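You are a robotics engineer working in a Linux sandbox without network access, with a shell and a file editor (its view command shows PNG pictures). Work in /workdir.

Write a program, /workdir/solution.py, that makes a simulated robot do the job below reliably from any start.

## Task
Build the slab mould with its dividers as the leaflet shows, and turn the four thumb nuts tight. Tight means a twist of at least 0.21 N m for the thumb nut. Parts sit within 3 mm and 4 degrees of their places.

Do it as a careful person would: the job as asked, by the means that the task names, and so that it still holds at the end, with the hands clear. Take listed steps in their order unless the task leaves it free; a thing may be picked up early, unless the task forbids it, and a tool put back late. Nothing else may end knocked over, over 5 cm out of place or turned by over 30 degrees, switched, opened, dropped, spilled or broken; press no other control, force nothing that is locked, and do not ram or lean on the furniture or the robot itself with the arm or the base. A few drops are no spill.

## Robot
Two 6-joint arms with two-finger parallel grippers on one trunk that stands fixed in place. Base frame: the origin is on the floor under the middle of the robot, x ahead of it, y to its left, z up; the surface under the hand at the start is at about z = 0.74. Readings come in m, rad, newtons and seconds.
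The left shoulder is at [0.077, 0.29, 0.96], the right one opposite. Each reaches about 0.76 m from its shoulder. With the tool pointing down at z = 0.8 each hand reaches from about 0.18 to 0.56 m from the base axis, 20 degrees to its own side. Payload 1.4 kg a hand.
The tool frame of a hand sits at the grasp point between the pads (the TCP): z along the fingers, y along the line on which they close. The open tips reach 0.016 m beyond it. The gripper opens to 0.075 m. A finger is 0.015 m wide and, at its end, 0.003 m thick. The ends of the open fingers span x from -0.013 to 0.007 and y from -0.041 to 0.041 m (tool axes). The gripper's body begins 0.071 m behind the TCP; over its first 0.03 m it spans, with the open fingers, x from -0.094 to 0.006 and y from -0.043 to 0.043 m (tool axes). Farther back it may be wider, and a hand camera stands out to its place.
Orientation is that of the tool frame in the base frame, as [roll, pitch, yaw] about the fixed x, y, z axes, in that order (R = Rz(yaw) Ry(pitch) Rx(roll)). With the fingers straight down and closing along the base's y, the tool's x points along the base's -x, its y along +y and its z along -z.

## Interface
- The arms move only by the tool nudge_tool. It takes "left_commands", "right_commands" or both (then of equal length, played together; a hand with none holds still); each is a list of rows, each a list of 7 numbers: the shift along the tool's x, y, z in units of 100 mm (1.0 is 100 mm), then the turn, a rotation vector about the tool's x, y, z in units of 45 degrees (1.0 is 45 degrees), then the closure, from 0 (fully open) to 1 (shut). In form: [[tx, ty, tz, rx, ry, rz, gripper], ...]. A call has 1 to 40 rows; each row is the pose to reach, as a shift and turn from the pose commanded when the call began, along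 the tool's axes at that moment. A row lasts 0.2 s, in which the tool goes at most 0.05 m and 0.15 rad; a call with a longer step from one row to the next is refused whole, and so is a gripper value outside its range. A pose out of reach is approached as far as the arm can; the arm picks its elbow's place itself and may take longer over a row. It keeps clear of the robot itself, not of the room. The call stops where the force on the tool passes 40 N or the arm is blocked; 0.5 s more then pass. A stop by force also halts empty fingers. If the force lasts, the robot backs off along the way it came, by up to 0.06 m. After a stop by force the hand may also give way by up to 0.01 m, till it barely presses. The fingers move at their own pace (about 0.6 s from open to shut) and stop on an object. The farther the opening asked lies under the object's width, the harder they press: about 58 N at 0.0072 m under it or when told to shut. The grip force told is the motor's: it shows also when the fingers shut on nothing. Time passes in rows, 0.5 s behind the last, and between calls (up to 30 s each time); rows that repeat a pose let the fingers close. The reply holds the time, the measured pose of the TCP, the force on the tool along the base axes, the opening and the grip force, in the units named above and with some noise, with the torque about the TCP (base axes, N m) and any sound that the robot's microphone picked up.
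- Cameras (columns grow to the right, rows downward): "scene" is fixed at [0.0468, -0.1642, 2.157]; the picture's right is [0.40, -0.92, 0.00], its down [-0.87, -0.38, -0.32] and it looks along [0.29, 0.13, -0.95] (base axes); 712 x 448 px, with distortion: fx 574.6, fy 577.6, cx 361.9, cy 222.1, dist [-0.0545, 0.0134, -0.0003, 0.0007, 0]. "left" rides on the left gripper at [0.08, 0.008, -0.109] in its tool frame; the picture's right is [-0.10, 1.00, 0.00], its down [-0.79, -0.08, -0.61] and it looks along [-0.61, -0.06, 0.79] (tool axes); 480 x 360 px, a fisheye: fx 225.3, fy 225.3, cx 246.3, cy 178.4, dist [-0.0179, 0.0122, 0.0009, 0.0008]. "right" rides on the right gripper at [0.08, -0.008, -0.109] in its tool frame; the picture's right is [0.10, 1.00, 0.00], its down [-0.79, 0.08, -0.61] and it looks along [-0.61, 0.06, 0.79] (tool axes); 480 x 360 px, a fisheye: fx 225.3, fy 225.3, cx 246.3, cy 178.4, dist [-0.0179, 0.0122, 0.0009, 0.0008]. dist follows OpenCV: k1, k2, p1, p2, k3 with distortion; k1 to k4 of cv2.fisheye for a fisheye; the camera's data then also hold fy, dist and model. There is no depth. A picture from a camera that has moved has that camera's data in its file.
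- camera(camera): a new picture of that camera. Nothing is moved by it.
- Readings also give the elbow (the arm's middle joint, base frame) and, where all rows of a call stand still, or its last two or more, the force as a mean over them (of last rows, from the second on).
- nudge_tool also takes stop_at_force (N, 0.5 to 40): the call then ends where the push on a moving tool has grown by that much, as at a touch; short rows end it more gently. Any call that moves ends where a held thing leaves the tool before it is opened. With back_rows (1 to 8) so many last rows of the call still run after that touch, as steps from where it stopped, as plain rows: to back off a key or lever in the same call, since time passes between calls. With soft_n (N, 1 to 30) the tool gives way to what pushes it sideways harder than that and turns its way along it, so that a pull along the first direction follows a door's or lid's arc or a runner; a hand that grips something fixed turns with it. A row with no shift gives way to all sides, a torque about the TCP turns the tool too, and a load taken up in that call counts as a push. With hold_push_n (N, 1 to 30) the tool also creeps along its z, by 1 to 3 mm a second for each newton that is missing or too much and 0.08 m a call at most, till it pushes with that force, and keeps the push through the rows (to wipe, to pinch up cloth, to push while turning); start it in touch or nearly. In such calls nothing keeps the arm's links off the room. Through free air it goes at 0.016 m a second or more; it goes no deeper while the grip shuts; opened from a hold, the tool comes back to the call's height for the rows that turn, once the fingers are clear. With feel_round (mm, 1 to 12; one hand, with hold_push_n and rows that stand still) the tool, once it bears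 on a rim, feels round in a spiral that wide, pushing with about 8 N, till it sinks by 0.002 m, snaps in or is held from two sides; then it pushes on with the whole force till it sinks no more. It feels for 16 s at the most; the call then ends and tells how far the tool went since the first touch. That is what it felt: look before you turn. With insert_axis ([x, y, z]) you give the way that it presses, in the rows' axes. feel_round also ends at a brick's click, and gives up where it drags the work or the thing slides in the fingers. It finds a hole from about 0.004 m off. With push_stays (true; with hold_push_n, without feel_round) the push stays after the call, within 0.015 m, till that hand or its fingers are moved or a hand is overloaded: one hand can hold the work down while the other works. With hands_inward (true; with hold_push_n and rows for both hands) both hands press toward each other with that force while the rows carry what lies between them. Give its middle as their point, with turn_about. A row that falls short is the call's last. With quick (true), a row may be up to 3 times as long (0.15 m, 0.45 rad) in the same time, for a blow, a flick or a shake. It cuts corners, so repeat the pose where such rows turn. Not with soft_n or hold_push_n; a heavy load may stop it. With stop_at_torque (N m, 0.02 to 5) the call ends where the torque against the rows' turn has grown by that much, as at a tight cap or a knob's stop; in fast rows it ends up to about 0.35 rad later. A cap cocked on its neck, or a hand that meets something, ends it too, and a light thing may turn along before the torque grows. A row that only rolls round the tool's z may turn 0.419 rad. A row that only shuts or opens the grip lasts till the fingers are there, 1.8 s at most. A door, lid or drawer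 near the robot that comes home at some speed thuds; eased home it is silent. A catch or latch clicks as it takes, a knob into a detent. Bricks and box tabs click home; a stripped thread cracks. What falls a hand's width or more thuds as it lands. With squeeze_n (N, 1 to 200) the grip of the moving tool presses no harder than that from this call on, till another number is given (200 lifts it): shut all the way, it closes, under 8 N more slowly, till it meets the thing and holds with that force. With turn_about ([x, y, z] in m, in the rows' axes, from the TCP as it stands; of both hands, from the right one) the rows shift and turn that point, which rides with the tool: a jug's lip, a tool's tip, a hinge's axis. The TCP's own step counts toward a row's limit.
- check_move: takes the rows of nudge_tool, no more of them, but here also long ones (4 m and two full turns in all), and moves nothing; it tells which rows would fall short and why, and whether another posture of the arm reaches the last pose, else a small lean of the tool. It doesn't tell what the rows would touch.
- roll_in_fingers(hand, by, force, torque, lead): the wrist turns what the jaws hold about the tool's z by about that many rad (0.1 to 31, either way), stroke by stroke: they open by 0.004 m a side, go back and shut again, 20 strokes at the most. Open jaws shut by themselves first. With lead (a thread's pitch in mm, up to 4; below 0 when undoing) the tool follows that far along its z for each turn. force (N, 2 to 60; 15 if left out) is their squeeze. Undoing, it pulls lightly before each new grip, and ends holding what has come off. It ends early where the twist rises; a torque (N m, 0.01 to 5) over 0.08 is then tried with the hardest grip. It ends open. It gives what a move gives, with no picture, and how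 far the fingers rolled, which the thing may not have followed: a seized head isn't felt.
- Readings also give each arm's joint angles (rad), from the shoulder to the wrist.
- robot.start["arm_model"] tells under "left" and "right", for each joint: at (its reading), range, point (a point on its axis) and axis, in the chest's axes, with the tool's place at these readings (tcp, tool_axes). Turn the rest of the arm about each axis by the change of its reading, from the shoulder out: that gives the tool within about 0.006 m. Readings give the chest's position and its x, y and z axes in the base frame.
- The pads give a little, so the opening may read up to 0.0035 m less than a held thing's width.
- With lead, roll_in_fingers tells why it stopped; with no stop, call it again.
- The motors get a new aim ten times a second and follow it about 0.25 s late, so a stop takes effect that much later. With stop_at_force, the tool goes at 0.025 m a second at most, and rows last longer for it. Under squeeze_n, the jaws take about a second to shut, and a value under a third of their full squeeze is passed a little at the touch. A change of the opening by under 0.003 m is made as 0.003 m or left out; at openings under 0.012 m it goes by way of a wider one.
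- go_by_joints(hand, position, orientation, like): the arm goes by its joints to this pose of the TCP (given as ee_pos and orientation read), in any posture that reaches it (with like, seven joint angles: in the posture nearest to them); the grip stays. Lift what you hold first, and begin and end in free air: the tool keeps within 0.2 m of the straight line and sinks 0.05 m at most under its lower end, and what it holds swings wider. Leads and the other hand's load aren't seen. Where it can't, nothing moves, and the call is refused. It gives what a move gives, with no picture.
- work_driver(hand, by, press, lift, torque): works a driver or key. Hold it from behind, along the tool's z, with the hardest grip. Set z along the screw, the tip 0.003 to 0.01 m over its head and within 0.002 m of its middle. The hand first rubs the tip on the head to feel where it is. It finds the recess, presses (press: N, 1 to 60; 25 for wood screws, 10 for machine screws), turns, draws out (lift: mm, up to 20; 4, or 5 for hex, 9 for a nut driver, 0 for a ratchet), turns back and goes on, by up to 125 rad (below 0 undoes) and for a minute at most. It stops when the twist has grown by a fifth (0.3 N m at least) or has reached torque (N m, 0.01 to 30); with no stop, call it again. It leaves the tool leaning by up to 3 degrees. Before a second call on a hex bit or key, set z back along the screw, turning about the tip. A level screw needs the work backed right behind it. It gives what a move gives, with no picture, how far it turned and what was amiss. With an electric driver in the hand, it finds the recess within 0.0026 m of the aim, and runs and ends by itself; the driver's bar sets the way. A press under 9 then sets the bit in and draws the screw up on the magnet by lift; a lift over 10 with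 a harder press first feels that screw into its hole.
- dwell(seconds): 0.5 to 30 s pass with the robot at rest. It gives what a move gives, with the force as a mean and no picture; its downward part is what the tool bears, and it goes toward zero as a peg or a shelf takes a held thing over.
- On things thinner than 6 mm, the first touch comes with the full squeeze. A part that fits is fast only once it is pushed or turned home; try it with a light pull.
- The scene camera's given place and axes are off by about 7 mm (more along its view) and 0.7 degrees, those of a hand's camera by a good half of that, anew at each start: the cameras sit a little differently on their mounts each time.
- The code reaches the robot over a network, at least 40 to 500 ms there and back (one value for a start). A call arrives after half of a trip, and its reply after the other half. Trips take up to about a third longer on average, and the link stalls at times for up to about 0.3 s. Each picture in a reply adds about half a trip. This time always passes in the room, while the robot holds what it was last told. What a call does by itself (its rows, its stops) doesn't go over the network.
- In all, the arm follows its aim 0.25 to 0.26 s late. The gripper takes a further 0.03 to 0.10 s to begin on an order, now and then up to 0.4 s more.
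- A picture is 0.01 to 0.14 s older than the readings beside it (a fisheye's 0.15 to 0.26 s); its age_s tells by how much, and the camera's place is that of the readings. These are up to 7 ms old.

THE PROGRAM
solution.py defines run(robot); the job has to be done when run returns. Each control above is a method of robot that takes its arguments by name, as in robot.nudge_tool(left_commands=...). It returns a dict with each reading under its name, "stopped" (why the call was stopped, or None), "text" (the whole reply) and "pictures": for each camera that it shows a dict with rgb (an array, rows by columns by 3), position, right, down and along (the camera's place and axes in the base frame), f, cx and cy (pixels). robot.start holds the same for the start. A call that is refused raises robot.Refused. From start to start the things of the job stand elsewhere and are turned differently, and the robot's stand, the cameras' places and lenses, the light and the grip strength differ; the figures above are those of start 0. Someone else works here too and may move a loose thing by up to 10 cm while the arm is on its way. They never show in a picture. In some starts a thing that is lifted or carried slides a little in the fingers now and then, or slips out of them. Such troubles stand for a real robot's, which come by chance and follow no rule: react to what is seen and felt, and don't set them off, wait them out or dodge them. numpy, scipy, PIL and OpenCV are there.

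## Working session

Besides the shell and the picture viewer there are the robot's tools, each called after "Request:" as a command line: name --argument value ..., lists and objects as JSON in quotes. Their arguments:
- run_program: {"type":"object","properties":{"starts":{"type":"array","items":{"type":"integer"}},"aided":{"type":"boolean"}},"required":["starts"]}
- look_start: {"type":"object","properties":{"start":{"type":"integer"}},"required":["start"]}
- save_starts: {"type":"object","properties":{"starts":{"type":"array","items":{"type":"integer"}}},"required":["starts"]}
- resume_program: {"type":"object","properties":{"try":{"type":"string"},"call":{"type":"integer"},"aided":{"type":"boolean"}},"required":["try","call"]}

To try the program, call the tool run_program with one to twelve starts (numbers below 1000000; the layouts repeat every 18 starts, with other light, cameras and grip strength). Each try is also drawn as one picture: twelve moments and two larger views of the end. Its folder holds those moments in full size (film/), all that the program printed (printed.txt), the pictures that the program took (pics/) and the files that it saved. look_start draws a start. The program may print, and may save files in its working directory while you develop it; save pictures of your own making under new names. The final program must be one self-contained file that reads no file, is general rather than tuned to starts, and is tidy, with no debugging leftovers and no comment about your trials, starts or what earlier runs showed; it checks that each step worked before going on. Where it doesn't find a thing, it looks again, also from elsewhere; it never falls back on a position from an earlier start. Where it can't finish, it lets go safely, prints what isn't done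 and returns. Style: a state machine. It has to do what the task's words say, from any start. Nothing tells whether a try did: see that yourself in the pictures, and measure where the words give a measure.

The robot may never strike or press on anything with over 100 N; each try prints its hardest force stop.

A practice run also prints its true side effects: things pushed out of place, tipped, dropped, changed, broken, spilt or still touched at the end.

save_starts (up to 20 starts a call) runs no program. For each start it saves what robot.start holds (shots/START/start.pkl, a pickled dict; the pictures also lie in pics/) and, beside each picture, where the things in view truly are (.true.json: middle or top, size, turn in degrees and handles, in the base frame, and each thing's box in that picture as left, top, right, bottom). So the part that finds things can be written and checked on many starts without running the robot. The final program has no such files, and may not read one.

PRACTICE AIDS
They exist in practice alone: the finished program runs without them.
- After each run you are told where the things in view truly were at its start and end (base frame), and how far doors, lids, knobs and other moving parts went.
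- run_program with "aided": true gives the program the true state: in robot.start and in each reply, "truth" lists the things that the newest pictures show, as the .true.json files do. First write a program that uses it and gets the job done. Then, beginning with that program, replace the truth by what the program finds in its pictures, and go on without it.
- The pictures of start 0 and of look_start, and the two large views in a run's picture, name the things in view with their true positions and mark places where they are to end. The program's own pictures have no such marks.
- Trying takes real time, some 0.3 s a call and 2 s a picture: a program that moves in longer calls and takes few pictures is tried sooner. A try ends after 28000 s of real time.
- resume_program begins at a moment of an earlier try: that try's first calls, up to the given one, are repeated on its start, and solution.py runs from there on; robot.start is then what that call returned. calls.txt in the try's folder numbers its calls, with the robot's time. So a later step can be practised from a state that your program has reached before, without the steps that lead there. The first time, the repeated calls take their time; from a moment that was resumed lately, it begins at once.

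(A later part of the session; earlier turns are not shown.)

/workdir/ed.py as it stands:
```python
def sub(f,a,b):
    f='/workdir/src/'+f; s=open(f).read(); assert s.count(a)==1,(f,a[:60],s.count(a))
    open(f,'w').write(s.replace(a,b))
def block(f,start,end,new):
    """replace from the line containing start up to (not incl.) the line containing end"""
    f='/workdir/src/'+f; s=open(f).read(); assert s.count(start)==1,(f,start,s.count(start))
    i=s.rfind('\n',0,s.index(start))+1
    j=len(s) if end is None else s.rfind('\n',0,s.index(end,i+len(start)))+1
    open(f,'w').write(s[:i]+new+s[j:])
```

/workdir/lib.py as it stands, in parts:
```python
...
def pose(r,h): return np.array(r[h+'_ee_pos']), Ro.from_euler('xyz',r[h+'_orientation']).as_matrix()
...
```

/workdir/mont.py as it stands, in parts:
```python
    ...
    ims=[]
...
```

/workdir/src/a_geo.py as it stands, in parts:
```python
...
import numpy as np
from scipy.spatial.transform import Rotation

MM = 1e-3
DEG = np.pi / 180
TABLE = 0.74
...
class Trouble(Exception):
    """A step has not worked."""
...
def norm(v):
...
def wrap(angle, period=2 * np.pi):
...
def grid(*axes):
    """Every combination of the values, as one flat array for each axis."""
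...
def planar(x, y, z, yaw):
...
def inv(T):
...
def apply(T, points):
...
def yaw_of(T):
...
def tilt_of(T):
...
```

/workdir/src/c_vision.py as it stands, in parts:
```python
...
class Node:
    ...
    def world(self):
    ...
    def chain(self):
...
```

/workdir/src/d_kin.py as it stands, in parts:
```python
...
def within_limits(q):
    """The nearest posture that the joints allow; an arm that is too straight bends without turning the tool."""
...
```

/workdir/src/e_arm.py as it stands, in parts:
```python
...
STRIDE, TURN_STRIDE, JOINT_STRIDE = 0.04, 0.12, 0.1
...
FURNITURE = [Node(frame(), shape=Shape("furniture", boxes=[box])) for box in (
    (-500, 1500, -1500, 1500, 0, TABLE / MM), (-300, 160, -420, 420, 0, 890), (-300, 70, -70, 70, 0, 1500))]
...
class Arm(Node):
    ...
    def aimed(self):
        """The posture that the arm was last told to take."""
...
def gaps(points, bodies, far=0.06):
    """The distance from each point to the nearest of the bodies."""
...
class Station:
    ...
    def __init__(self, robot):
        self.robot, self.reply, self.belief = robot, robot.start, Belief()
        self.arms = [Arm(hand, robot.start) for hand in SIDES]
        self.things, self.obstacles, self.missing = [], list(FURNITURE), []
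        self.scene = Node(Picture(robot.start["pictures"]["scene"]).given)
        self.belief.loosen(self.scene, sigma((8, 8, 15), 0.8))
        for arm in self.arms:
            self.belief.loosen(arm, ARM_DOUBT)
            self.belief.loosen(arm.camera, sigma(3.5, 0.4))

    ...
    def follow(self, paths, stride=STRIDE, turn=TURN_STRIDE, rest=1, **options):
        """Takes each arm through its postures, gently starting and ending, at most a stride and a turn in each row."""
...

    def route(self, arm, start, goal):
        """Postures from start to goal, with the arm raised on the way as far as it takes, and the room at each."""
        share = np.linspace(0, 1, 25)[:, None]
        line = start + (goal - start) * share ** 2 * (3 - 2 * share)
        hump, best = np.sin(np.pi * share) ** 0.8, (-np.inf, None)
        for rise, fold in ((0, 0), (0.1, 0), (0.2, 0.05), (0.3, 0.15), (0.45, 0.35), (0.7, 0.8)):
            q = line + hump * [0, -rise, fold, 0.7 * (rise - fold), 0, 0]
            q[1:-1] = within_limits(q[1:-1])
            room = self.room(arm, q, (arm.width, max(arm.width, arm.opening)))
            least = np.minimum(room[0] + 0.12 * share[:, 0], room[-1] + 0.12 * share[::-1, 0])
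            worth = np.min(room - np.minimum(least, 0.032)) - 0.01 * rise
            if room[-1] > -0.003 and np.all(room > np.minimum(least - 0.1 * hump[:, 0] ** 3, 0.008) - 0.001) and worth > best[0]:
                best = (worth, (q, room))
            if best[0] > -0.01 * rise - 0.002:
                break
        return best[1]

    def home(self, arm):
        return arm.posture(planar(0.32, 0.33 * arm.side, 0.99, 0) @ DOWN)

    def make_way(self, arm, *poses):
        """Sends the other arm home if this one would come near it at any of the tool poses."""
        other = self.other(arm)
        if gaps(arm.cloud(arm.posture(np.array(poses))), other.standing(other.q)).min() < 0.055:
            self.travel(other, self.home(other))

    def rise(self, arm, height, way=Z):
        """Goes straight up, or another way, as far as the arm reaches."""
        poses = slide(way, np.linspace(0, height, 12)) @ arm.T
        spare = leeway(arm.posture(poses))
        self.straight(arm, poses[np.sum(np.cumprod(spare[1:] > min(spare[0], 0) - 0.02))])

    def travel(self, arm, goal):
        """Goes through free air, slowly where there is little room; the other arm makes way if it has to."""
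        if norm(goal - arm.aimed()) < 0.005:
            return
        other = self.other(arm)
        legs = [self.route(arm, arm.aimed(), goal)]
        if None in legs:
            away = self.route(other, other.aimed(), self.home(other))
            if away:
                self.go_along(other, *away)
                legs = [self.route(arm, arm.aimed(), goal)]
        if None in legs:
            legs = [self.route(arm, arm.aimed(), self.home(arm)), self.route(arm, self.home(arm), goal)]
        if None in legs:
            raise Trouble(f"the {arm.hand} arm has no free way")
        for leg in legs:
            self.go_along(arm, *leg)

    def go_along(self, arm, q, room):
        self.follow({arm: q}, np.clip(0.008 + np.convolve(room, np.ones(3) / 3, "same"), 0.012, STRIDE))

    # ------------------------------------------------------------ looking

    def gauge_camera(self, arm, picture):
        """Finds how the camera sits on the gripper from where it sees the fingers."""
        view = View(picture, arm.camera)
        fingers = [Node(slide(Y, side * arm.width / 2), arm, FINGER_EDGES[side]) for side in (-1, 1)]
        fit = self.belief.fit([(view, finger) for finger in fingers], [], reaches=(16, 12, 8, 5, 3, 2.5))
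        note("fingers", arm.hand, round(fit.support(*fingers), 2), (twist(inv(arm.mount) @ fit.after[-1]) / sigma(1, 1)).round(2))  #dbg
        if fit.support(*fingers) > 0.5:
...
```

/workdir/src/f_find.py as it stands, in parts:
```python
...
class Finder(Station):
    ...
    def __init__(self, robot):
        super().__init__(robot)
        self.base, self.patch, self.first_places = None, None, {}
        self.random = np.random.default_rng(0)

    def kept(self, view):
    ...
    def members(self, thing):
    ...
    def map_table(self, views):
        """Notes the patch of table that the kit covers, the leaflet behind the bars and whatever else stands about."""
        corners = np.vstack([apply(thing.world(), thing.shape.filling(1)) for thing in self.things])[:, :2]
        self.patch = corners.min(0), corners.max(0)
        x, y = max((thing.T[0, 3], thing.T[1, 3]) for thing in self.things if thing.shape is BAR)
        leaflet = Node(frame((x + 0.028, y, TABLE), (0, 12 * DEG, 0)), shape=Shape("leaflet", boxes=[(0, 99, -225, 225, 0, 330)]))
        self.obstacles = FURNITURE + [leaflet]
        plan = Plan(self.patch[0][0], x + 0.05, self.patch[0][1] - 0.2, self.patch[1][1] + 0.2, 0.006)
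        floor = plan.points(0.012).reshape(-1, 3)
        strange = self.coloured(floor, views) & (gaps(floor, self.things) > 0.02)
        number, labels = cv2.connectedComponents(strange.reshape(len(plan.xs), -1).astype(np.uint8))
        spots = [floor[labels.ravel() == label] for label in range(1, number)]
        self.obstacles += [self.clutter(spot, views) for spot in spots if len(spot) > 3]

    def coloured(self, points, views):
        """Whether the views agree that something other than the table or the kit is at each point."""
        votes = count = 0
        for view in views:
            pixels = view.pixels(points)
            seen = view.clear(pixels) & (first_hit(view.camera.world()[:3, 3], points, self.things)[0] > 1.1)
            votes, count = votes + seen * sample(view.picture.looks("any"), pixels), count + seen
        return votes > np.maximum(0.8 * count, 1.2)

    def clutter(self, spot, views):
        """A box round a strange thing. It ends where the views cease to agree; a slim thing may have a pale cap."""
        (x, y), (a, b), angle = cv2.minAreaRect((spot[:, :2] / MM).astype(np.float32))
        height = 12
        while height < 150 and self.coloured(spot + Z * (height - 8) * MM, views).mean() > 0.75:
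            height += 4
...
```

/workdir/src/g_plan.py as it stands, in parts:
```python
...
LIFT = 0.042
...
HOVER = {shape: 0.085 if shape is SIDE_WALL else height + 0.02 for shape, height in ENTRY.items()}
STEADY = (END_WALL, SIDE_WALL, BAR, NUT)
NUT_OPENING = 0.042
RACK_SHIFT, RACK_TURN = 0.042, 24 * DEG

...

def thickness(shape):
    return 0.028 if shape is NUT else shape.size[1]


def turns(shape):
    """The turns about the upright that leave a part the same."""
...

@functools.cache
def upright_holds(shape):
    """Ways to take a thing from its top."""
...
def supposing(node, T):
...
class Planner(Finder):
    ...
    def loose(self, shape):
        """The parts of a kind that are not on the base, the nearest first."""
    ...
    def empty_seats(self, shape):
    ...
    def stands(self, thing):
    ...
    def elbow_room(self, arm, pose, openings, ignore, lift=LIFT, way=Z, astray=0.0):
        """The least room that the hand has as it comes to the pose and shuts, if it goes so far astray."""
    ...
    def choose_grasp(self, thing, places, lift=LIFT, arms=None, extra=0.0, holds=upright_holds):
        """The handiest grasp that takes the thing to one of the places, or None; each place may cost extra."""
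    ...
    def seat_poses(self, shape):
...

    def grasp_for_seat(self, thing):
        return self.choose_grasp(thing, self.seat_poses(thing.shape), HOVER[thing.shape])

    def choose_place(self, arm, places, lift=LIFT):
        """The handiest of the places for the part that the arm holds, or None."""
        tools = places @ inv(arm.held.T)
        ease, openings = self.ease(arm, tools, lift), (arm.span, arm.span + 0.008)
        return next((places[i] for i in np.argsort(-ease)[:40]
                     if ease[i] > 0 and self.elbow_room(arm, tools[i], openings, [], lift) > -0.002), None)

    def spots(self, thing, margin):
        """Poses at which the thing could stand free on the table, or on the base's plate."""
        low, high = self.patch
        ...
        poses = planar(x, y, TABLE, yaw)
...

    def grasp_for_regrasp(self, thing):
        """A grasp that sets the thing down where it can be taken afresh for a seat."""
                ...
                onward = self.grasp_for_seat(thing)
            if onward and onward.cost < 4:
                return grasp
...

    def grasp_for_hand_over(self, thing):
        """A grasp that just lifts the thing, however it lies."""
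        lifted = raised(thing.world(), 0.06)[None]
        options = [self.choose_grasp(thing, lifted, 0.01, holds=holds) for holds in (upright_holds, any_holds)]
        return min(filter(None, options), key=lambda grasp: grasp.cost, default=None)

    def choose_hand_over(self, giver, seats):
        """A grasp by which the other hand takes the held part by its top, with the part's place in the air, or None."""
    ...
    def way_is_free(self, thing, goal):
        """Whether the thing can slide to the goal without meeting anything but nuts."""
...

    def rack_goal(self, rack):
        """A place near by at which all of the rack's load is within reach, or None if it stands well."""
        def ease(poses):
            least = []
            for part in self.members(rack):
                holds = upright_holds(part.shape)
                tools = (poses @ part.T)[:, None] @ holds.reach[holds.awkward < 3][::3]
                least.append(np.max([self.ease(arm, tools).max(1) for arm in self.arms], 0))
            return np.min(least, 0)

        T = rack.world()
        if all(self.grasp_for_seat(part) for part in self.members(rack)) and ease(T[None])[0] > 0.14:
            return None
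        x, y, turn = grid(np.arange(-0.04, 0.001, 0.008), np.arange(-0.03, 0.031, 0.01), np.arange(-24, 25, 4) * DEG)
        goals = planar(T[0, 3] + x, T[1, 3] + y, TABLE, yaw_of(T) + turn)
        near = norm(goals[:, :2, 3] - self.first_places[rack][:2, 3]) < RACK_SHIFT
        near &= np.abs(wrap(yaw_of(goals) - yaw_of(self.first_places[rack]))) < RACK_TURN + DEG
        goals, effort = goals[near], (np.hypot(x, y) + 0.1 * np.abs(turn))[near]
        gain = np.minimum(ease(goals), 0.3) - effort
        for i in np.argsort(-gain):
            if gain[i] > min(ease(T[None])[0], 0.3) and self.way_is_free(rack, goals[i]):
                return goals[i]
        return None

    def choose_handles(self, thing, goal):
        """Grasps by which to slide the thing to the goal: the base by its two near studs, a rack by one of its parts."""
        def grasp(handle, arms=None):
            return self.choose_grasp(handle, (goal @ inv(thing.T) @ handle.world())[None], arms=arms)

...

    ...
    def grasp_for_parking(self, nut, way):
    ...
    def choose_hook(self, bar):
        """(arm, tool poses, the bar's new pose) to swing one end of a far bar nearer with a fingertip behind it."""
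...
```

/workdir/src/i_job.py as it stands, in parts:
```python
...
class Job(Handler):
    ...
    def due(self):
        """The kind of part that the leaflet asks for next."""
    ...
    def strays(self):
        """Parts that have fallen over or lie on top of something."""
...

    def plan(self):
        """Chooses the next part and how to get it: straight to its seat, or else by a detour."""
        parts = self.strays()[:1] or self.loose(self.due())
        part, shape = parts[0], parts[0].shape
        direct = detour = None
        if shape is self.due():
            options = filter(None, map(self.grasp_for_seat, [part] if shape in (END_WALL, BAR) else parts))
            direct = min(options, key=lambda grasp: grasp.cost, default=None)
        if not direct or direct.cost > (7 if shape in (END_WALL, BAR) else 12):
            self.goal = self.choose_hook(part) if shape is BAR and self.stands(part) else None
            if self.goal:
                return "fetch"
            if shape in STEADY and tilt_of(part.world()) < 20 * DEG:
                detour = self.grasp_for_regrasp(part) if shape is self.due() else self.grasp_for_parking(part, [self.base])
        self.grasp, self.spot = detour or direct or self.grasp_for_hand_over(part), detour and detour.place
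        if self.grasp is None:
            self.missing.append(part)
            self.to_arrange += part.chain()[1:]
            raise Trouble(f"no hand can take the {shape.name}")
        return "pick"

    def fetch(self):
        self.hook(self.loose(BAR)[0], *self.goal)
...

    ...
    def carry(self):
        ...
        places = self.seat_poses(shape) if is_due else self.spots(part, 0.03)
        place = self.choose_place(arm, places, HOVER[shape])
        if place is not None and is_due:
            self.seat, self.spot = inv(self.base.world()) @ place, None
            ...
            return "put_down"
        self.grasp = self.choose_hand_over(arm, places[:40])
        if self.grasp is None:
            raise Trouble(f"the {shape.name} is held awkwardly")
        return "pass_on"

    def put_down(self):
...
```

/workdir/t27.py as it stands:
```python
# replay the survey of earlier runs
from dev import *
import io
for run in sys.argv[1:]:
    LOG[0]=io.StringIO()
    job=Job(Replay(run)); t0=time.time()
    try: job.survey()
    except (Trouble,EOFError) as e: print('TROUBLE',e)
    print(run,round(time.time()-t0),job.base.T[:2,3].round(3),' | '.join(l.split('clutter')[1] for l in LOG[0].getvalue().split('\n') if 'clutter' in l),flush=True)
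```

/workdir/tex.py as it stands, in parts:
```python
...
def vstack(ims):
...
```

```bash
cd /workdir && export OMP_NUM_THREADS=1 OPENBLAS_NUM_THREADS=1; python3 - <<'EOF'
from ed import *
sub('a_geo.py','from scipy.spatial','from scipy.optimize import linear_sum_assignment\nfrom scipy.spatial')
sub('f_find.py','        self.random = np.random.default_rng(0)\n','')
sub('e_arm.py','''        self.things, self.obstacles, self.missing = [], list(FURNITURE), []
''','''        self.things, self.obstacles, self.missing = [], list(FURNITURE), []
        self.random = np.random.default_rng(0)
''')
block('e_arm.py','    def route(self, arm, start, goal):','    def home(self, arm):','''    def route(self, arm, start, goal):
        """Postures from start to goal, with the arm raised on the way as far as it takes, and the room at each."""
        share = np.linspace(0, 1, 25)
        progress, hump = share ** 2 * (3 - 2 * share), np.sin(np.pi * share) ** 0.8
        best = (-np.inf, None)
        for rise, fold in ((0, 0), (0.1, 0), (0.2, 0.05), (0.3, 0.15), (0.45, 0.35), (0.7, 0.8)):
            q = start + np.outer(progress, goal - start) + np.outer(hump, [0, -rise, fold, 0.7 * (rise - fold), 0, 0])
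            q[1:-1] = within_limits(q[1:-1])
            room = self.room(arm, q, (arm.width, max(arm.width, arm.opening)))
            needed = np.minimum(np.minimum(room[0] + 0.03 * progress, room[-1] + 0.03 * progress[::-1]) + 0.006 * hump ** 3, 0.008)
            wanted = np.minimum(np.minimum(room[0] + 0.12 * share, room[-1] + 0.12 * share[::-1]), 0.032)
            worth = np.min(room - wanted) - 0.01 * rise
            if room[-1] > -0.003 and np.all(room > needed - 0.0015) and worth > best[0]:
                best = (worth, (q, room))
            if room[-1] < -0.003 or best[0] > -0.01 * rise - 0.002:
                break
        return best[1]

    def detour(self, arm, goal):
        """Two routes to the goal, by way of the arm's home or of some posture near either end; or none."""
        ends = np.array([arm.aimed(), goal] * 40)
        stops = np.vstack([self.home(arm), within_limits(ends + self.random.normal(0, 0.25, ends.shape))])
        for stop in stops[self.room(arm, stops, [WIDEST]) > 0.02][:20]:
            last = self.route(arm, stop, goal)
            first = last and self.route(arm, arm.aimed(), stop)
            if first:
                return [first, last]
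        return []

''')
block('e_arm.py','    def travel(self, arm, goal):','    # ------------------------------------------------------------ looking','''    def travel(self, arm, goal, right_of_way=True):
        """Goes through free air, slowly where there is little room; the other arm makes way if it has to."""
        if norm(goal - arm.aimed()) < 0.005:
            return
        direct, other = self.route(arm, arm.aimed(), goal), self.other(arm)
        if not direct and right_of_way:
            with contextlib.suppress(Trouble):
                self.travel(other, self.home(other), False)
            direct = self.route(arm, arm.aimed(), goal)
        legs = [direct] if direct else self.detour(arm, goal)
        if not legs:
            raise Trouble(f"the {arm.hand} arm has no free way")
        for q, room in legs:
            self.follow({arm: q}, np.clip(0.008 + np.convolve(room, np.ones(3) / 3, "same"), 0.012, STRIDE))

''')
sub('f_find.py','''    def coloured(self, points, views):''','''    def coloured(self, points, views, majority):''')
sub('f_find.py','np.maximum(0.8 * count, 1.2)','np.maximum(majority * count, 1.1)')
sub('f_find.py','self.coloured(floor, views)','self.coloured(floor, views, 0.6)')
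sub('f_find.py','(height - 8) * MM, views).mean() > 0.75','(height - 8) * MM, views, 0.8).mean() > 0.7')
sub('f_find.py','if len(spot) > 3]','if len(spot) > 2]')

block('g_plan.py','    def grasp_for_seat(self, thing):','    def choose_place(','''    def grasp_for_seat(self, thing):
        return self.choose_grasp(thing, self.seat_poses(thing.shape), HOVER[thing.shape])

    def pair_off(self, parts):
        """Shares the empty seats out among parts of one kind; returns a grasp for each, or None where there is none."""
        shape = parts[0].shape
        grasps = [[self.choose_grasp(part, self.base.world() @ seat @ turns(shape), HOVER[shape])
                   for seat in self.empty_seats(shape)] for part in parts]
        pairs = linear_sum_assignment([[cost_of(grasp) ** 2 for grasp in row] for row in grasps])
        return [grasps[part][seat] for part, seat in zip(*pairs)]

''')
sub('g_plan.py','''def thickness(shape):''','''def cost_of(grasp):
    return grasp.cost if grasp else 40


def thickness(shape):''')
sub('g_plan.py','''            if onward and onward.cost < 4:''','''            if cost_of(onward) < 4:''')
sub('g_plan.py','''        return min(filter(None, options), key=lambda grasp: grasp.cost, default=None)

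    def choose_hand_over''','''        return min(options, key=cost_of)

    def choose_hand_over''')
sub('g_plan.py','for holds in (upright_holds, any_holds)]','for holds in (end_holds, any_holds)]')
sub('g_plan.py','''@functools.cache
def any_holds(shape):''','''def end_holds(shape):
    """Ways to take a thing from its top that leave room for the other hand."""
    holds = upright_holds(shape)
    reach = apply(holds.hold, [-0.02, 0, -0.08])[:, 0]
    return holds._replace(awkward=holds.awkward / 4 + 3 - 30 * np.minimum(np.abs(reach), 0.1))


@functools.cache
def any_holds(shape):''')
block('g_plan.py','    def rack_goal(self, rack):','    def choose_handles(','''    def rack_goal(self, rack):
        """A place near by from which all of the rack's load can be taken to the mould, or None if it stands well."""
        def ease(poses):
            least = []
            for part in parts:
                holds = upright_holds(part.shape)
                tools = (poses @ part.T)[:, None] @ holds.reach[holds.awkward < 3][::3]
                least.append(np.max([self.ease(arm, tools).max(1) for arm in self.arms], 0))
            return np.minimum(np.min(least, 0), 0.3)

        def bother(pose):
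            with supposing(rack, pose):
                kinds = [list(kind) for _, kind in itertools.groupby(parts, lambda part: part.shape)]
                return max(cost_of(grasp) for kind in kinds for grasp in self.pair_off(kind)) - 15 * ease(pose[None])[0]

        T, parts, first = rack.world(), self.members(rack), self.first_places[rack]
        best = (bother(T) - 2, None)
        x, y, turn = grid(np.arange(-0.04, 0.001, 0.008), np.arange(-0.03, 0.031, 0.01), np.arange(-24, 25, 4) * DEG)
        goals = planar(T[0, 3] + x, T[1, 3] + y, TABLE, yaw_of(T) + turn)
        near = (norm((goals - first)[:, :2, 3]) < RACK_SHIFT) & (np.abs(wrap(yaw_of(goals) - yaw_of(first))) < RACK_TURN)
        goals = goals[near][np.argsort((np.hypot(x, y) + 0.1 * np.abs(turn))[near] - ease(goals[near]))]
        for goal in itertools.islice((goal for goal in goals if self.way_is_free(rack, goal)), 0, 24, 3):
            if best[0] < 0:
                break
            best = min(best, (bother(goal), goal), key=lambda option: option[0])
        return best[1]

''')
sub('g_plan.py','RACK_SHIFT, RACK_TURN = 0.042, 24 * DEG','RACK_SHIFT, RACK_TURN = 0.042, 24.5 * DEG')

block('i_job.py','    def plan(self):','    def fetch(self):','''    def plan(self):
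        """Chooses the next part and how to get it: straight to its seat, or else by a detour."""
        parts = self.strays()[:1] or self.loose(self.due())
        part, shape = parts[0], parts[0].shape
        direct = detour = None
        if shape is self.due():
            direct = min(self.pair_off([part] if shape in (END_WALL, BAR) else parts), key=cost_of)
        if cost_of(direct) > (7 if shape in (END_WALL, BAR) else 12):
            self.goal = self.choose_hook(part) if shape is BAR and self.stands(part) else None
            if self.goal:
                return "fetch"
            if shape in STEADY and tilt_of(part.world()) < 20 * DEG:
                detour = self.grasp_for_regrasp(part) if shape is self.due() else self.grasp_for_parking(part, [self.base])
        self.grasp = detour or direct or self.grasp_for_hand_over(part)
        self.spot = detour.place if detour else None
        if self.grasp is None:
            self.missing.append(part)
            self.to_arrange += part.chain()[1:]
            raise Trouble(f"no hand can take the {shape.name}")
        return "pick"

''')
sub('i_job.py','''        place = self.choose_place(arm, places, HOVER[shape])
        if place is not None and is_due:''','''        place = self.choose_place(arm, places, HOVER[shape], self.grasp.place)
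        if place is not None and is_due:''')
block('g_plan.py','    def choose_place(','    def spots(','''    def choose_place(self, arm, places, lift=LIFT, favourite=None):
        """The handiest of the places for the part that the arm holds, or None."""
        tools = places @ inv(arm.held.T)
        ease, openings = self.ease(arm, tools, lift), (arm.span, arm.span + 0.008)
        liking = ease + (0 if favourite is None else norm((places - favourite)[:, :3, 3]) < 0.01)
        return next((places[i] for i in np.argsort(-liking)[:40]
                     if ease[i] > 0 and self.elbow_room(arm, tools[i], openings, [], lift) > -0.002), None)

''')
sub('i_job.py','''        self.grasp = self.choose_hand_over(arm, places[:40])
        if self.grasp is None:
            raise Trouble(f"the {shape.name} is held awkwardly")
''','''        grasp = self.choose_hand_over(arm, places[:40])
        if grasp is None:
            raise Trouble(f"the {shape.name} is held awkwardly")
        self.grasp = grasp
''')
EOF
python3 t27.py 016_start0 016_start2 015_start1 015_start3 015_start4 015_start6 & python3 t27.py 016_start5 016_start15 015_start7 015_start8 015_start9 015_start10 015_start12; wait
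```

```text
016_start5 13 [0.542 0.104]  425 -361 54 72 24 |  554 -364 60 102 28 |  657 -366 21 38 12 |  689 -166 12 0 12 |  773 -37 78 0 12
016_start0 18 [ 0.457 -0.008]  327 -462 54 66 24 |  456 -468 66 96 28 |  558 -471 17 42 20 |  675 -114 66 6 12
016_start15 13 [ 0.541 -0.098]  428 -560 54 72 24 |  557 -563 72 102 24 |  665 -566 17 51 12 |  734 97 24 0 12
016_start2 13 [0.496 0.005]  388 -455 60 72 20 |  517 -461 72 102 24 |  620 -456 21 42 12 |  643 -410 25 0 12 |  724 -134 66 0 12
015_start7 11 [0.492 0.056]  391 -408 60 72 20 |  520 -405 66 102 24 |  597 306 6 36 12 |  624 -406 17 47 12 |  727 -72 60 0 12
015_start1 13 [ 0.538 -0.108]  429 -563 48 72 16 |  558 -566 78 102 20 |  664 -565 17 55 12
015_start8 12 [ 0.553 -0.1  ]  449 -553 72 48 24 |  575 -547 108 72 20 |  602 164 3 35 12 |  679 -548 19 56 12
015_start3 13 [ 0.503 -0.101]  386 -559 48 72 20 |  515 -567 103 87 16 |  623 -565 21 55 12 |  728 -265 12 0 12
015_start9 17 [ 0.502 -0.067]  377 -517 42 66 20 |  506 -523 96 66 24 |  609 -522 17 38 12 |  728 -190 48 0 12
015_start4 12 [ 0.508 -0.059]  431 -510 54 72 20 |  557 -516 78 108 24 |  551 -468 4 13 12 |  665 -519 17 59 12
015_start10 12 [ 0.489 -0.046]  386 -513 48 72 24 |  515 -519 72 102 24 |  619 -515 20 52 20
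015_start6 12 [ 0.454 -0.04 ]  300 -517 48 18 24 |  339 -511 60 36 24 |  451 -517 101 115 20 |  556 -522 20 53 16 |  672 -184 30 6 12
015_start12 12 [ 0.518 -0.115]  393 -562 48 66 24 |  519 -562 72 102 24 |  627 -568 18 57 12 |  612 89 18 0 12 |  606 137 30 0 12 |  738 -268 12 0 12 |  738 -226 12 0 12
```

```bash
cd /workdir && export OMP_NUM_THREADS=1 OPENBLAS_NUM_THREADS=1; python3 - <<'EOF'
from ed import *
sub('f_find.py','''        strange = self.coloured(floor, views, 0.6) & (gaps(floor, self.things) > 0.02)
        number, labels = cv2.connectedComponents(strange.reshape(len(plan.xs), -1).astype(np.uint8))
        spots = [floor[labels.ravel() == label] for label in range(1, number)]
        self.obstacles += [self.clutter(spot, views) for spot in spots if len(spot) > 2]
''','''        strange = self.coloured(floor, views, 0.6) & (gaps(floor, self.things + [leaflet]) > 0.02)
        labels, number = ndimage.label(ndimage.binary_opening(strange.reshape(len(plan.xs), -1), np.ones((3, 3))))
        self.obstacles += [self.clutter(floor[labels.ravel() == label + 1], views) for label in range(number)]
''')
sub('f_find.py','self.patch[1][1] + 0.2, 0.006)','self.patch[1][1] + 0.2, 0.004)')
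sub('a_geo.py','from scipy.optimize','from scipy import ndimage\nfrom scipy.optimize')
EOF
python3 t27.py 016_start0 016_start2 015_start1 015_start3 015_start4 015_start6 & python3 t27.py 016_start5 016_start15 015_start7 015_start8 015_start9 015_start10 015_start12; wait
```

```text
016_start5 13 [0.542 0.104]  425 -362 56 76 20 |  553 -364 60 100 28 |  655 -366 24 24 24
016_start0 18 [ 0.457 -0.008]  326 -465 44 72 24 |  454 -467 72 96 24 |  558 -469 20 42 20
016_start15 14 [ 0.541 -0.098]  428 -561 52 72 24 |  558 -565 108 68 20 |  662 -567 19 53 12
016_start2 13 [0.496 0.005]  386 -453 60 72 20 |  514 -459 72 104 28 |  620 -457 22 46 12
015_start7 12 [0.492 0.056]  393 -406 60 72 20 |  519 -406 60 108 24 |  622 -403 19 45 12
015_start1 13 [ 0.538 -0.108]  429 -563 48 72 20 |  559 -565 76 100 20 |  666 -570 19 45 12
015_start8 12 [ 0.553 -0.1  ]  447 -551 48 76 24 |  575 -547 72 108 20 |  679 -547 20 53 12
015_start3 13 [ 0.503 -0.101]  386 -559 52 68 20 |  514 -569 88 100 16 |  620 -564 21 60 12
015_start9 17 [ 0.502 -0.067]  378 -518 48 72 20 |  504 -522 72 100 24 |  606 -520 20 37 12
015_start4 13 [ 0.508 -0.059]  431 -509 60 72 24 |  557 -517 76 108 24 |  665 -519 20 54 12
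015_start10 13 [ 0.489 -0.046]  386 -513 52 72 24 |  514 -515 72 104 28 |  620 -515 20 48 16
015_start6 12 [ 0.454 -0.04 ]  301 -513 48 20 24 |  339 -515 52 40 24 |  451 -523 101 92 24 |  555 -521 21 51 16
015_start12 12 [ 0.518 -0.115]  392 -562 48 68 24 |  518 -564 68 104 28 |  626 -568 18 54 12
```

```bash
cd /workdir && ls && wc -l src/* && cat solution.py && cat dev.py && cat build.py
```

```text
K.pkl
__pycache__
build.py
cal0.pkl
cal1.pkl
cal2.pkl
cam.py
dev.py
dims.py
dry.sh
ed.py
fake.py
ft.py
lay.py
lg.sh
lib.py
mont.py
old
pics
plot.py
rk.py
runs
shots
solution.py
src
src_v1
src_v2
start0
t1.py
t10.py
t11.py
t12.py
t13.py
t14.py
t15.py
t16.py
t17.py
t18.py
t19.py
t2.py
t20.py
t21.py
t22.py
t23.py
t24.py
t25.py
t26.py
t27.py
t28.py
t3.py
t4.py
t5.py
t6.py
t7.py
t8.py
t9.py
tex.py
tr.py
tri.py
tt.py
v
   113 src/a_geo.py
   165 src/b_shapes.py
   341 src/c_vision.py
   101 src/d_kin.py
   339 src/e_arm.py
   275 src/f_find.py
   401 src/g_plan.py
   343 src/h_hand.py
   271 src/i_job.py
  2349 total
import sys
sys.path.insert(0,'/workdir')
from dev import *
def run(robot):
    job=go(robot)
    if len(job.twists)==4 and not job.missing:
        for k,nut in enumerate(list(job.twists)):
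            note('RETIGHTEN',nut.T[:2,3].round(3))
            arm,stroke=job.reach_for_nut(nut)
            job.tighten(arm,nut,stroke)
            if k==3:
                job.roll(arm,stroke[len(stroke)//2-6::-1])
                job.grip([arm],0)
                for k in range(1,min(len(stroke),36)):
                    job.follow({arm:arm.posture(stroke[k])[None]},rest=3)
                    note('over',k*5,job.twist_felt(arm),((arm.aimed()-arm.q)*1e3).round(),round(arm.width*1e3,1),round(yaw_of(arm.T)/DEG,1))
                    if abs(arm.width-0.027)>0.004: break
                job.relax([arm]); job.grip([arm],0.042)
            job.rise(arm,0.05)
import glob,pickle,json,sys,os,time
import numpy as np, cv2
np.set_printoptions(linewidth=200,suppress=True)
LOG=[sys.stdout]; SHOW=[False]; CALLS=[0]
def note(*a): print(f'[{CALLS[0]}]',*a,file=LOG[0],flush=True)
def show(views,fit):
    if not SHOW[0]: return
    for n,T in zip(fit.free,fit.after): n.T=T
    os.makedirs('fits',exist_ok=True); k=len(glob.glob(f'fits/{CALLS[0]:04d}*'))
    cv2.imwrite(f'fits/{CALLS[0]:04d}_{k}.jpg',mont([draw(v,fit,scale=1.5) for v in views],len(views)),[1,88])
    for n,T in zip(fit.free,fit.before): n.T=T
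for _f in sorted(glob.glob('/workdir/src/*.py')):
    exec(compile(open(_f).read(),_f,'exec'),globals())
from mont import mont
def draw(view,fit=None,bodies=None,scale=2,gamma=0.7):
    im=(np.clip(view.picture.rgb/1.3,0,1)**gamma*255)[...,::-1].astype('u1').copy()
    im[view.hidden>0.5]=(im[view.hidden>0.5]*np.array([1.25,0.95,0.85])).clip(0,255).astype('u1')
    im=cv2.resize(im,None,fx=scale,fy=scale,interpolation=cv2.INTER_CUBIC)
    def dot(p,c): cv2.circle(im,tuple(np.round(((p+0.5)*scale-0.5)*8).astype(int).tolist()),5,c,-1,cv2.LINE_AA,3)
    if fit is not None:
        for m in fit.marks:
            if m.view is not view or not len(m.points): continue
            for p,ok,b in zip(view.pixels(apply(m.body.world(),m.points)),m.agree(),m.border):
                dot(p,((0,255,0) if b else (255,255,0)) if ok else ((0,0,255) if b else (255,0,255)))
    elif bodies:
        for b in bodies:
            for p in visible_edges(view,b,bodies)[1]: dot(p,(0,0,255))
    return im
class Tap:
    """counts and records calls"""
    def __init__(s,robot,record=True): s.r=robot; s.start=robot.start; s.Refused=robot.Refused; s.record=record; s.t0=time.time(); s.f=open('replies.pkl','wb'); pickle.dump(('start',{},dict(robot.start)),s.f)
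    def __getattr__(s,name):
        def call(**kw):
            r=getattr(s.r,name)(**kw); CALLS[0]+=1; pickle.dump((name,kw,dict(r)),s.f); s.f.flush()
            if name!='camera' and (r.get('stopped') or 'out of reach' in r['text'] or 'sound' in r['text'] or 'heard' in r['text']): note(name,r['text'][:260].replace('\n',' | '),'...',r['text'][-200:].replace('\n',' | '))
            return r
        return call
def records(run):
    f=open(f'/workdir/runs/{run}/replies.pkl','rb'); out=[]
    while True:
        try: out.append(pickle.load(f))
        except EOFError: return out
class Replay:
    class Refused(Exception): pass
    def __init__(s,run,first=0): s.rec=records(run); s.start=s.rec[0][2]; s.i=first; CALLS[0]=first
    def __getattr__(s,name):
        def call(**kw):
            s.i+=1; CALLS[0]+=1
            if s.i>=len(s.rec) or s.rec[s.i][0]!=name: raise EOFError(f'replay diverged at {s.i}: {name}')
            return s.rec[s.i][2]
        return call

def save_state(job,tag=''):
    r,job.robot=job.robot,None; rep=job.reply; job.reply={k:v for k,v in dict(rep).items() if k!='pictures'}
    os.makedirs('state',exist_ok=True)
    with open(f'state/{CALLS[0]:04d}.pkl','wb') as f: _P(f).dump(job)
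    job.robot=r; job.reply=rep; note('==',tag,'t',rep.get('t'))
_SH={k:v for k,v in list(globals().items()) if isinstance(v,Shape)}
class _P(pickle.Pickler):
    def persistent_id(s,o):
        if isinstance(o,Shape):
            for k,v in _SH.items():
                if v is o: return k
class _U(pickle.Unpickler):
    def persistent_load(s,k): return _SH[k]
def load_state(run,call,robot=None):
    job=_U(open(f'/workdir/runs/{run}/state/{call:04d}.pkl','rb')).load(); CALLS[0]=call
    job.robot=robot
    return job

SAVE=[False]; STOP=[None]
def checkpoint(job):
    if SAVE[0]: save_state(job,job.state)
    if STOP[0] and STOP[0](job): raise KeyboardInterrupt
def go(robot,resume=None,stop=None,prep=None):
    """dev entry: resume=(run,call)"""
    LOG[0]=open('log.txt','w'); SHOW[0]=True; SAVE[0]=True; STOP[0]=stop
    if resume: job=load_state(*resume); job.robot=Tap(robot)
    else: job=Job(Tap(robot))
    if prep: prep(job)
    try: job.work()
    except KeyboardInterrupt: pass
    return job
def blocker(job,arm,q,openings,ignore=(),laden=False,shy=False):
    """(room, limb, body) of the tightest pair"""
    q=np.atleast_2d(q); frames=arm.frames(q); out=[]
    near=np.vstack([finger_points(s,min(openings),max(openings),4) for s in (-1,1)])
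    groups=[('fingers',apply(frames[:,6],near),np.interp(-near[:,2],(0,0.07),(0.0004,0.004)))]+[(sh.name,apply(frames[:,l],c),0.006) for (l,sh),c in zip(LIMBS,LIMB_POINTS)]
    if laden and arm.held: groups.append(('load',apply(frames[:,6],apply(arm.held.T,arm.held.shape.filling(0.012))),0))
    o=job.other(arm)
    for name,p,m in groups:
        for b in job.things+job.obstacles+(o.standing(o.q) if shy else []):
            if b is not arm.held and b not in ignore: out.append((round(float((gaps(p,[b])-m).min())*1e3,1),name,b.shape.name))
    return min(out)
# builds the self-contained solution.py from src/
import glob,re,sys
parts=[]
for f in sorted(glob.glob('/workdir/src/*.py')):
    parts.append('\n'.join(l for l in open(f).read().split('\n') if not l.rstrip().endswith('#dbg')).strip('\n'))
s='\n\n\n'.join(parts)+'\n'
compile(s,'solution.py','exec')
assert 'note(' not in s and 'show(' not in s and 'checkpoint' not in s
open(sys.argv[1] if len(sys.argv)>1 else '/workdir/solution.py','w').write(s)
print(len(s.split('\n')),'lines')
```

```bash
cd /workdir && cat src/a_geo.py src/b_shapes.py
```

```text
import collections
import contextlib
import functools
import itertools

import cv2
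import numpy as np
from scipy import ndimage
from scipy.optimize import linear_sum_assignment
from scipy.spatial.transform import Rotation

MM = 1e-3
DEG = np.pi / 180
TABLE = 0.74
X, Y, Z = np.eye(3)
DOWN = np.diag([-1.0, 1, -1, 1])


class Trouble(Exception):
    """A step has not worked."""


# ---------------------------------------------------------------- rigid motions (single or stacked)

def norm(v):
    return np.linalg.norm(v, axis=-1)


def unit(v):
    v = np.asarray(v, float)
    return v / np.maximum(norm(v)[..., None], 1e-12)


def ramp(value, low, high):
    return np.clip((value - low) / (high - low), 0, 1)


def wrap(angle, period=2 * np.pi):
    return (angle + period / 2) % period - period / 2


def grid(*axes):
    """Every combination of the values, as one flat array for each axis."""
    return [values.ravel() for values in np.meshgrid(*axes, indexing="ij")]


def frame(shift=(0, 0, 0), turn=(0, 0, 0)):
    shift, turn = np.broadcast_arrays(np.asarray(shift, float), np.asarray(turn, float))
    T = np.zeros(shift.shape[:-1] + (4, 4))
    T[..., :3, :3] = Rotation.from_rotvec(turn.reshape(-1, 3).copy()).as_matrix().reshape(turn.shape + (3,))
    T[..., :3, 3], T[..., 3, 3] = shift, 1
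    return T


def spin(axis, angle):
    return frame(turn=np.multiply.outer(angle, axis))


def slide(axis, distance):
    return frame(np.multiply.outer(distance, axis))


def planar(x, y, z, yaw):
    return frame(np.stack(np.broadcast_arrays(x, y, z), -1), np.multiply.outer(yaw, Z))


def inv(T):
    out = T.copy()
    out[..., :3, :3] = np.swapaxes(T[..., :3, :3], -1, -2)
    out[..., :3, 3] = -np.einsum("...ji,...j->...i", T[..., :3, :3], T[..., :3, 3])
    return out


def apply(T, points):
    points = np.asarray(points, float)
    if points.ndim == 1:
        return T[..., :3, :3] @ points + T[..., :3, 3]
    return points @ np.swapaxes(T[..., :3, :3], -1, -2) + T[..., None, :3, 3]


def twist(T):
    turn = Rotation.from_matrix(T[..., :3, :3].reshape(-1, 3, 3)).as_rotvec()
    return np.concatenate([T[..., :3, 3], turn.reshape(T.shape[:-2] + (3,))], -1)


def untwist(v):
    return frame(v[..., :3], v[..., 3:])


def between(A, B, share):
    return A @ untwist(np.multiply.outer(share, twist(inv(A) @ B)))


def raised(T, height):
    return slide(Z, height) @ T


def yaw_of(T):
    return np.arctan2(T[..., 1, 0], T[..., 0, 0])


def tilt_of(T):
    return np.arccos(np.clip(T[..., 2, 2], -1, 1))


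def sigma(shift, turn):
    """Six standard deviations from mm and degrees."""
    return np.concatenate([np.broadcast_to(shift, 3) * MM, np.broadcast_to(turn, 3) * DEG])


def as_seen_from(T, doubt):
    """Six standard deviations in the axes of a frame that is turned by T."""
    return np.sqrt(doubt.reshape(2, 3) ** 2 @ T[:3, :3] ** 2).ravel()
# ---------------------------------------------------------------- the kit (drawn in mm)

PLATE, HEIGHT, STUD_TOP, BAR_HEIGHT, NUT_HEIGHT = 16, 45, 89, 12, 16
THREAD_START, NUT_SEAT = 79, 73
STUDS = [(x, y) for x in (-112, 112) for y in (-74, 74)]
CHAMFER = 2


def circle(radius, x=0.0, y=0.0, n=20):
    return [(x + radius * np.cos(a), y + radius * np.sin(a)) for a in np.arange(n) * 2 * np.pi / n]


def box_gap(points, low, high):
    outside = np.maximum(low - points, points - high)
    return norm(np.maximum(outside, 0)) + np.minimum(outside.max(-1), 0)


class Shape:
    """Points along a thing's edges with the normals of the faces that meet there, and boxes that fill it."""

    def __init__(self, name, colour="", boxes=()):
        self.name, self.colour = name, colour
        self.points, self.tangent, self.face_a, self.face_b = (np.zeros((0, 3)) for _ in range(4))
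        self.boxes = np.zeros((0, 2, 3))
        for box in boxes:
            self.box(*box)

    def edge(self, p, q, a, b, step=3.0):
        p, q = np.array(p, float), np.array(q, float)
        n = max(1, int(norm(q - p) / step + 0.13))
        self.points = np.vstack([self.points, (p + np.outer((np.arange(n) + 0.5) / n, q - p)) * MM])
        self.tangent = np.vstack([self.tangent, np.tile(unit(q - p), (n, 1))])
        self.face_a = np.vstack([self.face_a, np.tile(unit(a), (n, 1))])
        self.face_b = np.vstack([self.face_b, np.tile(unit(b), (n, 1))])

    def prism(self, outline, u, v, w, low, high, rims=True, uprights=True):
        """The outline runs anticlockwise in the axes u, v; it is drawn out along w."""
        corners = [a * u + b * v for a, b in outline]
        sides = list(zip(corners, corners[1:] + corners[:1]))
        out = [unit(((q - p) @ v) * u - ((q - p) @ u) * v) for p, q in sides]
        for i, (p, q) in enumerate(sides):
            if rims:
                self.edge(p + low * w, q + low * w, out[i], -w)
                self.edge(p + high * w, q + high * w, out[i], w)
            if uprights and out[i - 1] @ (q - p) < 0:
                self.edge(p + low * w, p + high * w, out[i - 1], out[i])

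    def hole(self, x, y, top):
        ring = [np.array([a, b, top - 1.7]) for a, b in circle(3.3, x, y, 12)]
        for p, q in zip(ring, ring[1:] + ring[:1]):
            self.edge(p, q, Z + 0.45 * unit(np.cross(Z, q - p)), Z - 0.45 * unit(np.cross(Z, q - p)))

    def box(self, x0, x1, y0, y1, z0, z1):
        self.boxes = np.vstack([self.boxes, [np.sort([[x0, y0, z0], [x1, y1, z1]], axis=0) * MM]])
        self.low, self.high = self.boxes[:, 0].min(0), self.boxes[:, 1].max(0)
        self.middle, self.size = (self.low + self.high) / 2, self.high - self.low

    def block(self, x, y, z0, z1):
        self.prism([(-x, -y), (x, -y), (x, y), (-x, y)], X, Y, Z, z0, z1)
        self.box(-x, x, -y, y, z0, z1)
        return self

    def filling(self, step):
        """Points that fill the box round the thing."""
        return np.stack(grid(*(np.linspace(a, b, int((b - a) / step) + 2) for a, b in zip(self.low, self.high))), 1)

    def turned(self, axis, angle):
        """A turn about the thing's middle."""
        return frame(self.middle) @ spin(axis, angle) @ frame(-self.middle)

    def core(self):
        """Points spread through the thing's material."""
        counts = np.ceil(self.size / max(norm(self.size) / 18, 0.005))
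        points = self.low + self.size * np.stack(grid(*((np.arange(n) + 0.5) / n for n in counts)), 1)
        return points[box_gap(points[:, None], self.boxes[:, 0], self.boxes[:, 1]).min(1) < 0]

    def skin(self):
        """Patches that cover the box round the thing: their middles, and their normals times their areas."""
        counts, patches = np.ceil(self.size / max(norm(self.size) / 13, 0.008)), []
        for axis, sign in itertools.product(np.eye(3), (-1, 1)):
            shares = np.stack(grid(*([(sign + 1) / 2] if on else (np.arange(n) + 0.5) / n for n, on in zip(counts, axis))), 1)
            area = self.size.prod() / (self.size @ axis) / len(shares)
            patches += [(point, sign * area * axis) for point in self.low + self.size * shares]
        return np.swapaxes(patches, 0, 1)


def make_base():
    shape = Shape("base", "green", [(-128, 128, -92, 92, 0, PLATE)]).block(131, 95, 2, 14.4)
    for x, y in STUDS:
        shape.box(x - 3, x + 3, y - 3, y + 3, PLATE, STUD_TOP)
    return shape


def make_end_wall():
    half, face, back = 88, 11.5, 6.7
    shape = Shape("end wall", "yellow", [(-half, half, -face, back, 0, HEIGHT)])
    grooves = ((74, 4.3), (24, 2.3), (-24, 2.3), (-74, 4.3))
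    for c in (0, CHAMFER):
        outline = [(-half, -face), (half, -face), (half, face)]
        for x, w in grooves:
            outline += [(x + w + c, face), (x + w + c, back), (x - w - c, back), (x - w - c, face)]
        shape.prism(outline + [(-half, face)], X, Y, Z, CHAMFER - c, HEIGHT - CHAMFER + c, rims=c > 0, uprights=c == 0)
    cuts = [half] + [x + s * w for x, w in grooves for s in (1, -1)] + [-half]
    for a, b in zip(cuts[::2], cuts[1::2]):
        shape.box(a, b, back, face, 0, HEIGHT)
    for x in (-74, 74):
        shape.hole(x, -2.5, HEIGHT)
    return shape


def make_divider(name, colour, half, slots, slots_up):
    def level(z):
        return z if slots_up else HEIGHT - z

    shape = Shape(name, colour, [(-half, half, -2, 2, level(0), level(22))])
    cuts = [half] + [x + s * 2.3 for x in slots for s in (1, -1)] + [-half]
    for a, b in zip(cuts[::2], cuts[1::2]):
        shape.box(a, b, -2, 2, level(22), level(HEIGHT))
    outline = [(-half, 0), (half, 0), (half, HEIGHT)]
    for a, b in zip(cuts[1:-1:2], cuts[2::2]):
        outline += [(a + CHAMFER, HEIGHT), (a, HEIGHT - CHAMFER), (a, 22), (b, 22), (b, HEIGHT - CHAMFER), (b - CHAMFER, HEIGHT)]
    outline = [(x, level(z)) for x, z in outline + [(-half, HEIGHT)]]
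    shape.prism(outline if slots_up else outline[::-1], X, Z, Y, -2, 2)
    return shape


def make_bar():
    shape = Shape("clamp bar", "brown").block(124, 9, 0, BAR_HEIGHT)
    for x in (-112, 112):
        shape.hole(x, 0, BAR_HEIGHT)
    return shape


def make_nut():
    shape = Shape("thumb nut", "black", [(-a, a, -b, b, 0, NUT_HEIGHT) for a, b in ((12.5, 5), (5, 12.5), (9.5, 9.5))])
    shape.prism(circle(14.2, n=28), X, Y, Z, 6, NUT_HEIGHT)
    return shape


def make_rack(x, y):
    shape = Shape("rack", "brown", [(-x, x, -y, y, 0, 6), (-x, 16 - x, -y, y, 6, 18), (x - 16, x, -y, y, 6, 18)])
    outline = [(-x, 0), (x, 0), (x, 18), (x - 16, 18), (x - 16, 6), (16 - x, 6), (16 - x, 18), (-x, 18)]
    shape.prism(outline, X, Z, Y, -y, y)
    return shape


BASE, END_WALL, BAR, NUT = make_base(), make_end_wall(), make_bar(), make_nut()
SIDE_WALL = Shape("side wall", "yellow").block(102.5, 4, 0, HEIGHT)
LONG_DIVIDER = make_divider("long divider", "blue", 102.5, (60, 20, -20, -60), True)
SHORT_DIVIDER = make_divider("short divider", "pink", 69.5, (24, -24), False)
STUD = Shape("stud", boxes=[(-3, 3, -3, 3, PLATE, STUD_TOP)])
LONG_RACK, SHORT_RACK = make_rack(48, 83.5), make_rack(56, 76)
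RACK_LOADS = {LONG_RACK: [(SIDE_WALL, -67.5), (SIDE_WALL, -22.5), (LONG_DIVIDER, 22.5), (LONG_DIVIDER, 67.5)],
              SHORT_RACK: [(SHORT_DIVIDER, y) for y in (-60, -20, 20, 60)]}

# The places of the parts on the base, in the leaflet's order.
SEATS = {shape: [planar(x * MM, y * MM, z * MM, yaw * DEG) for x, y, z, yaw in seats] for shape, seats in (
    (END_WALL, [(109.5, 0, PLATE, 90), (-109.5, 0, PLATE, -90)]),
    (SIDE_WALL, [(0, y, PLATE, 0) for y in (74, -74)]),
    (LONG_DIVIDER, [(0, y, PLATE, 0) for y in (24, -24)]),
    (SHORT_DIVIDER, [(x, 0, PLATE, 90) for x in (60, 20, -20, -60)]),
    (BAR, [(0, y, PLATE + HEIGHT, 0) for y in (74, -74)]),
    (NUT, [(x, y, NUT_SEAT, 0) for x, y in STUDS]))}
```

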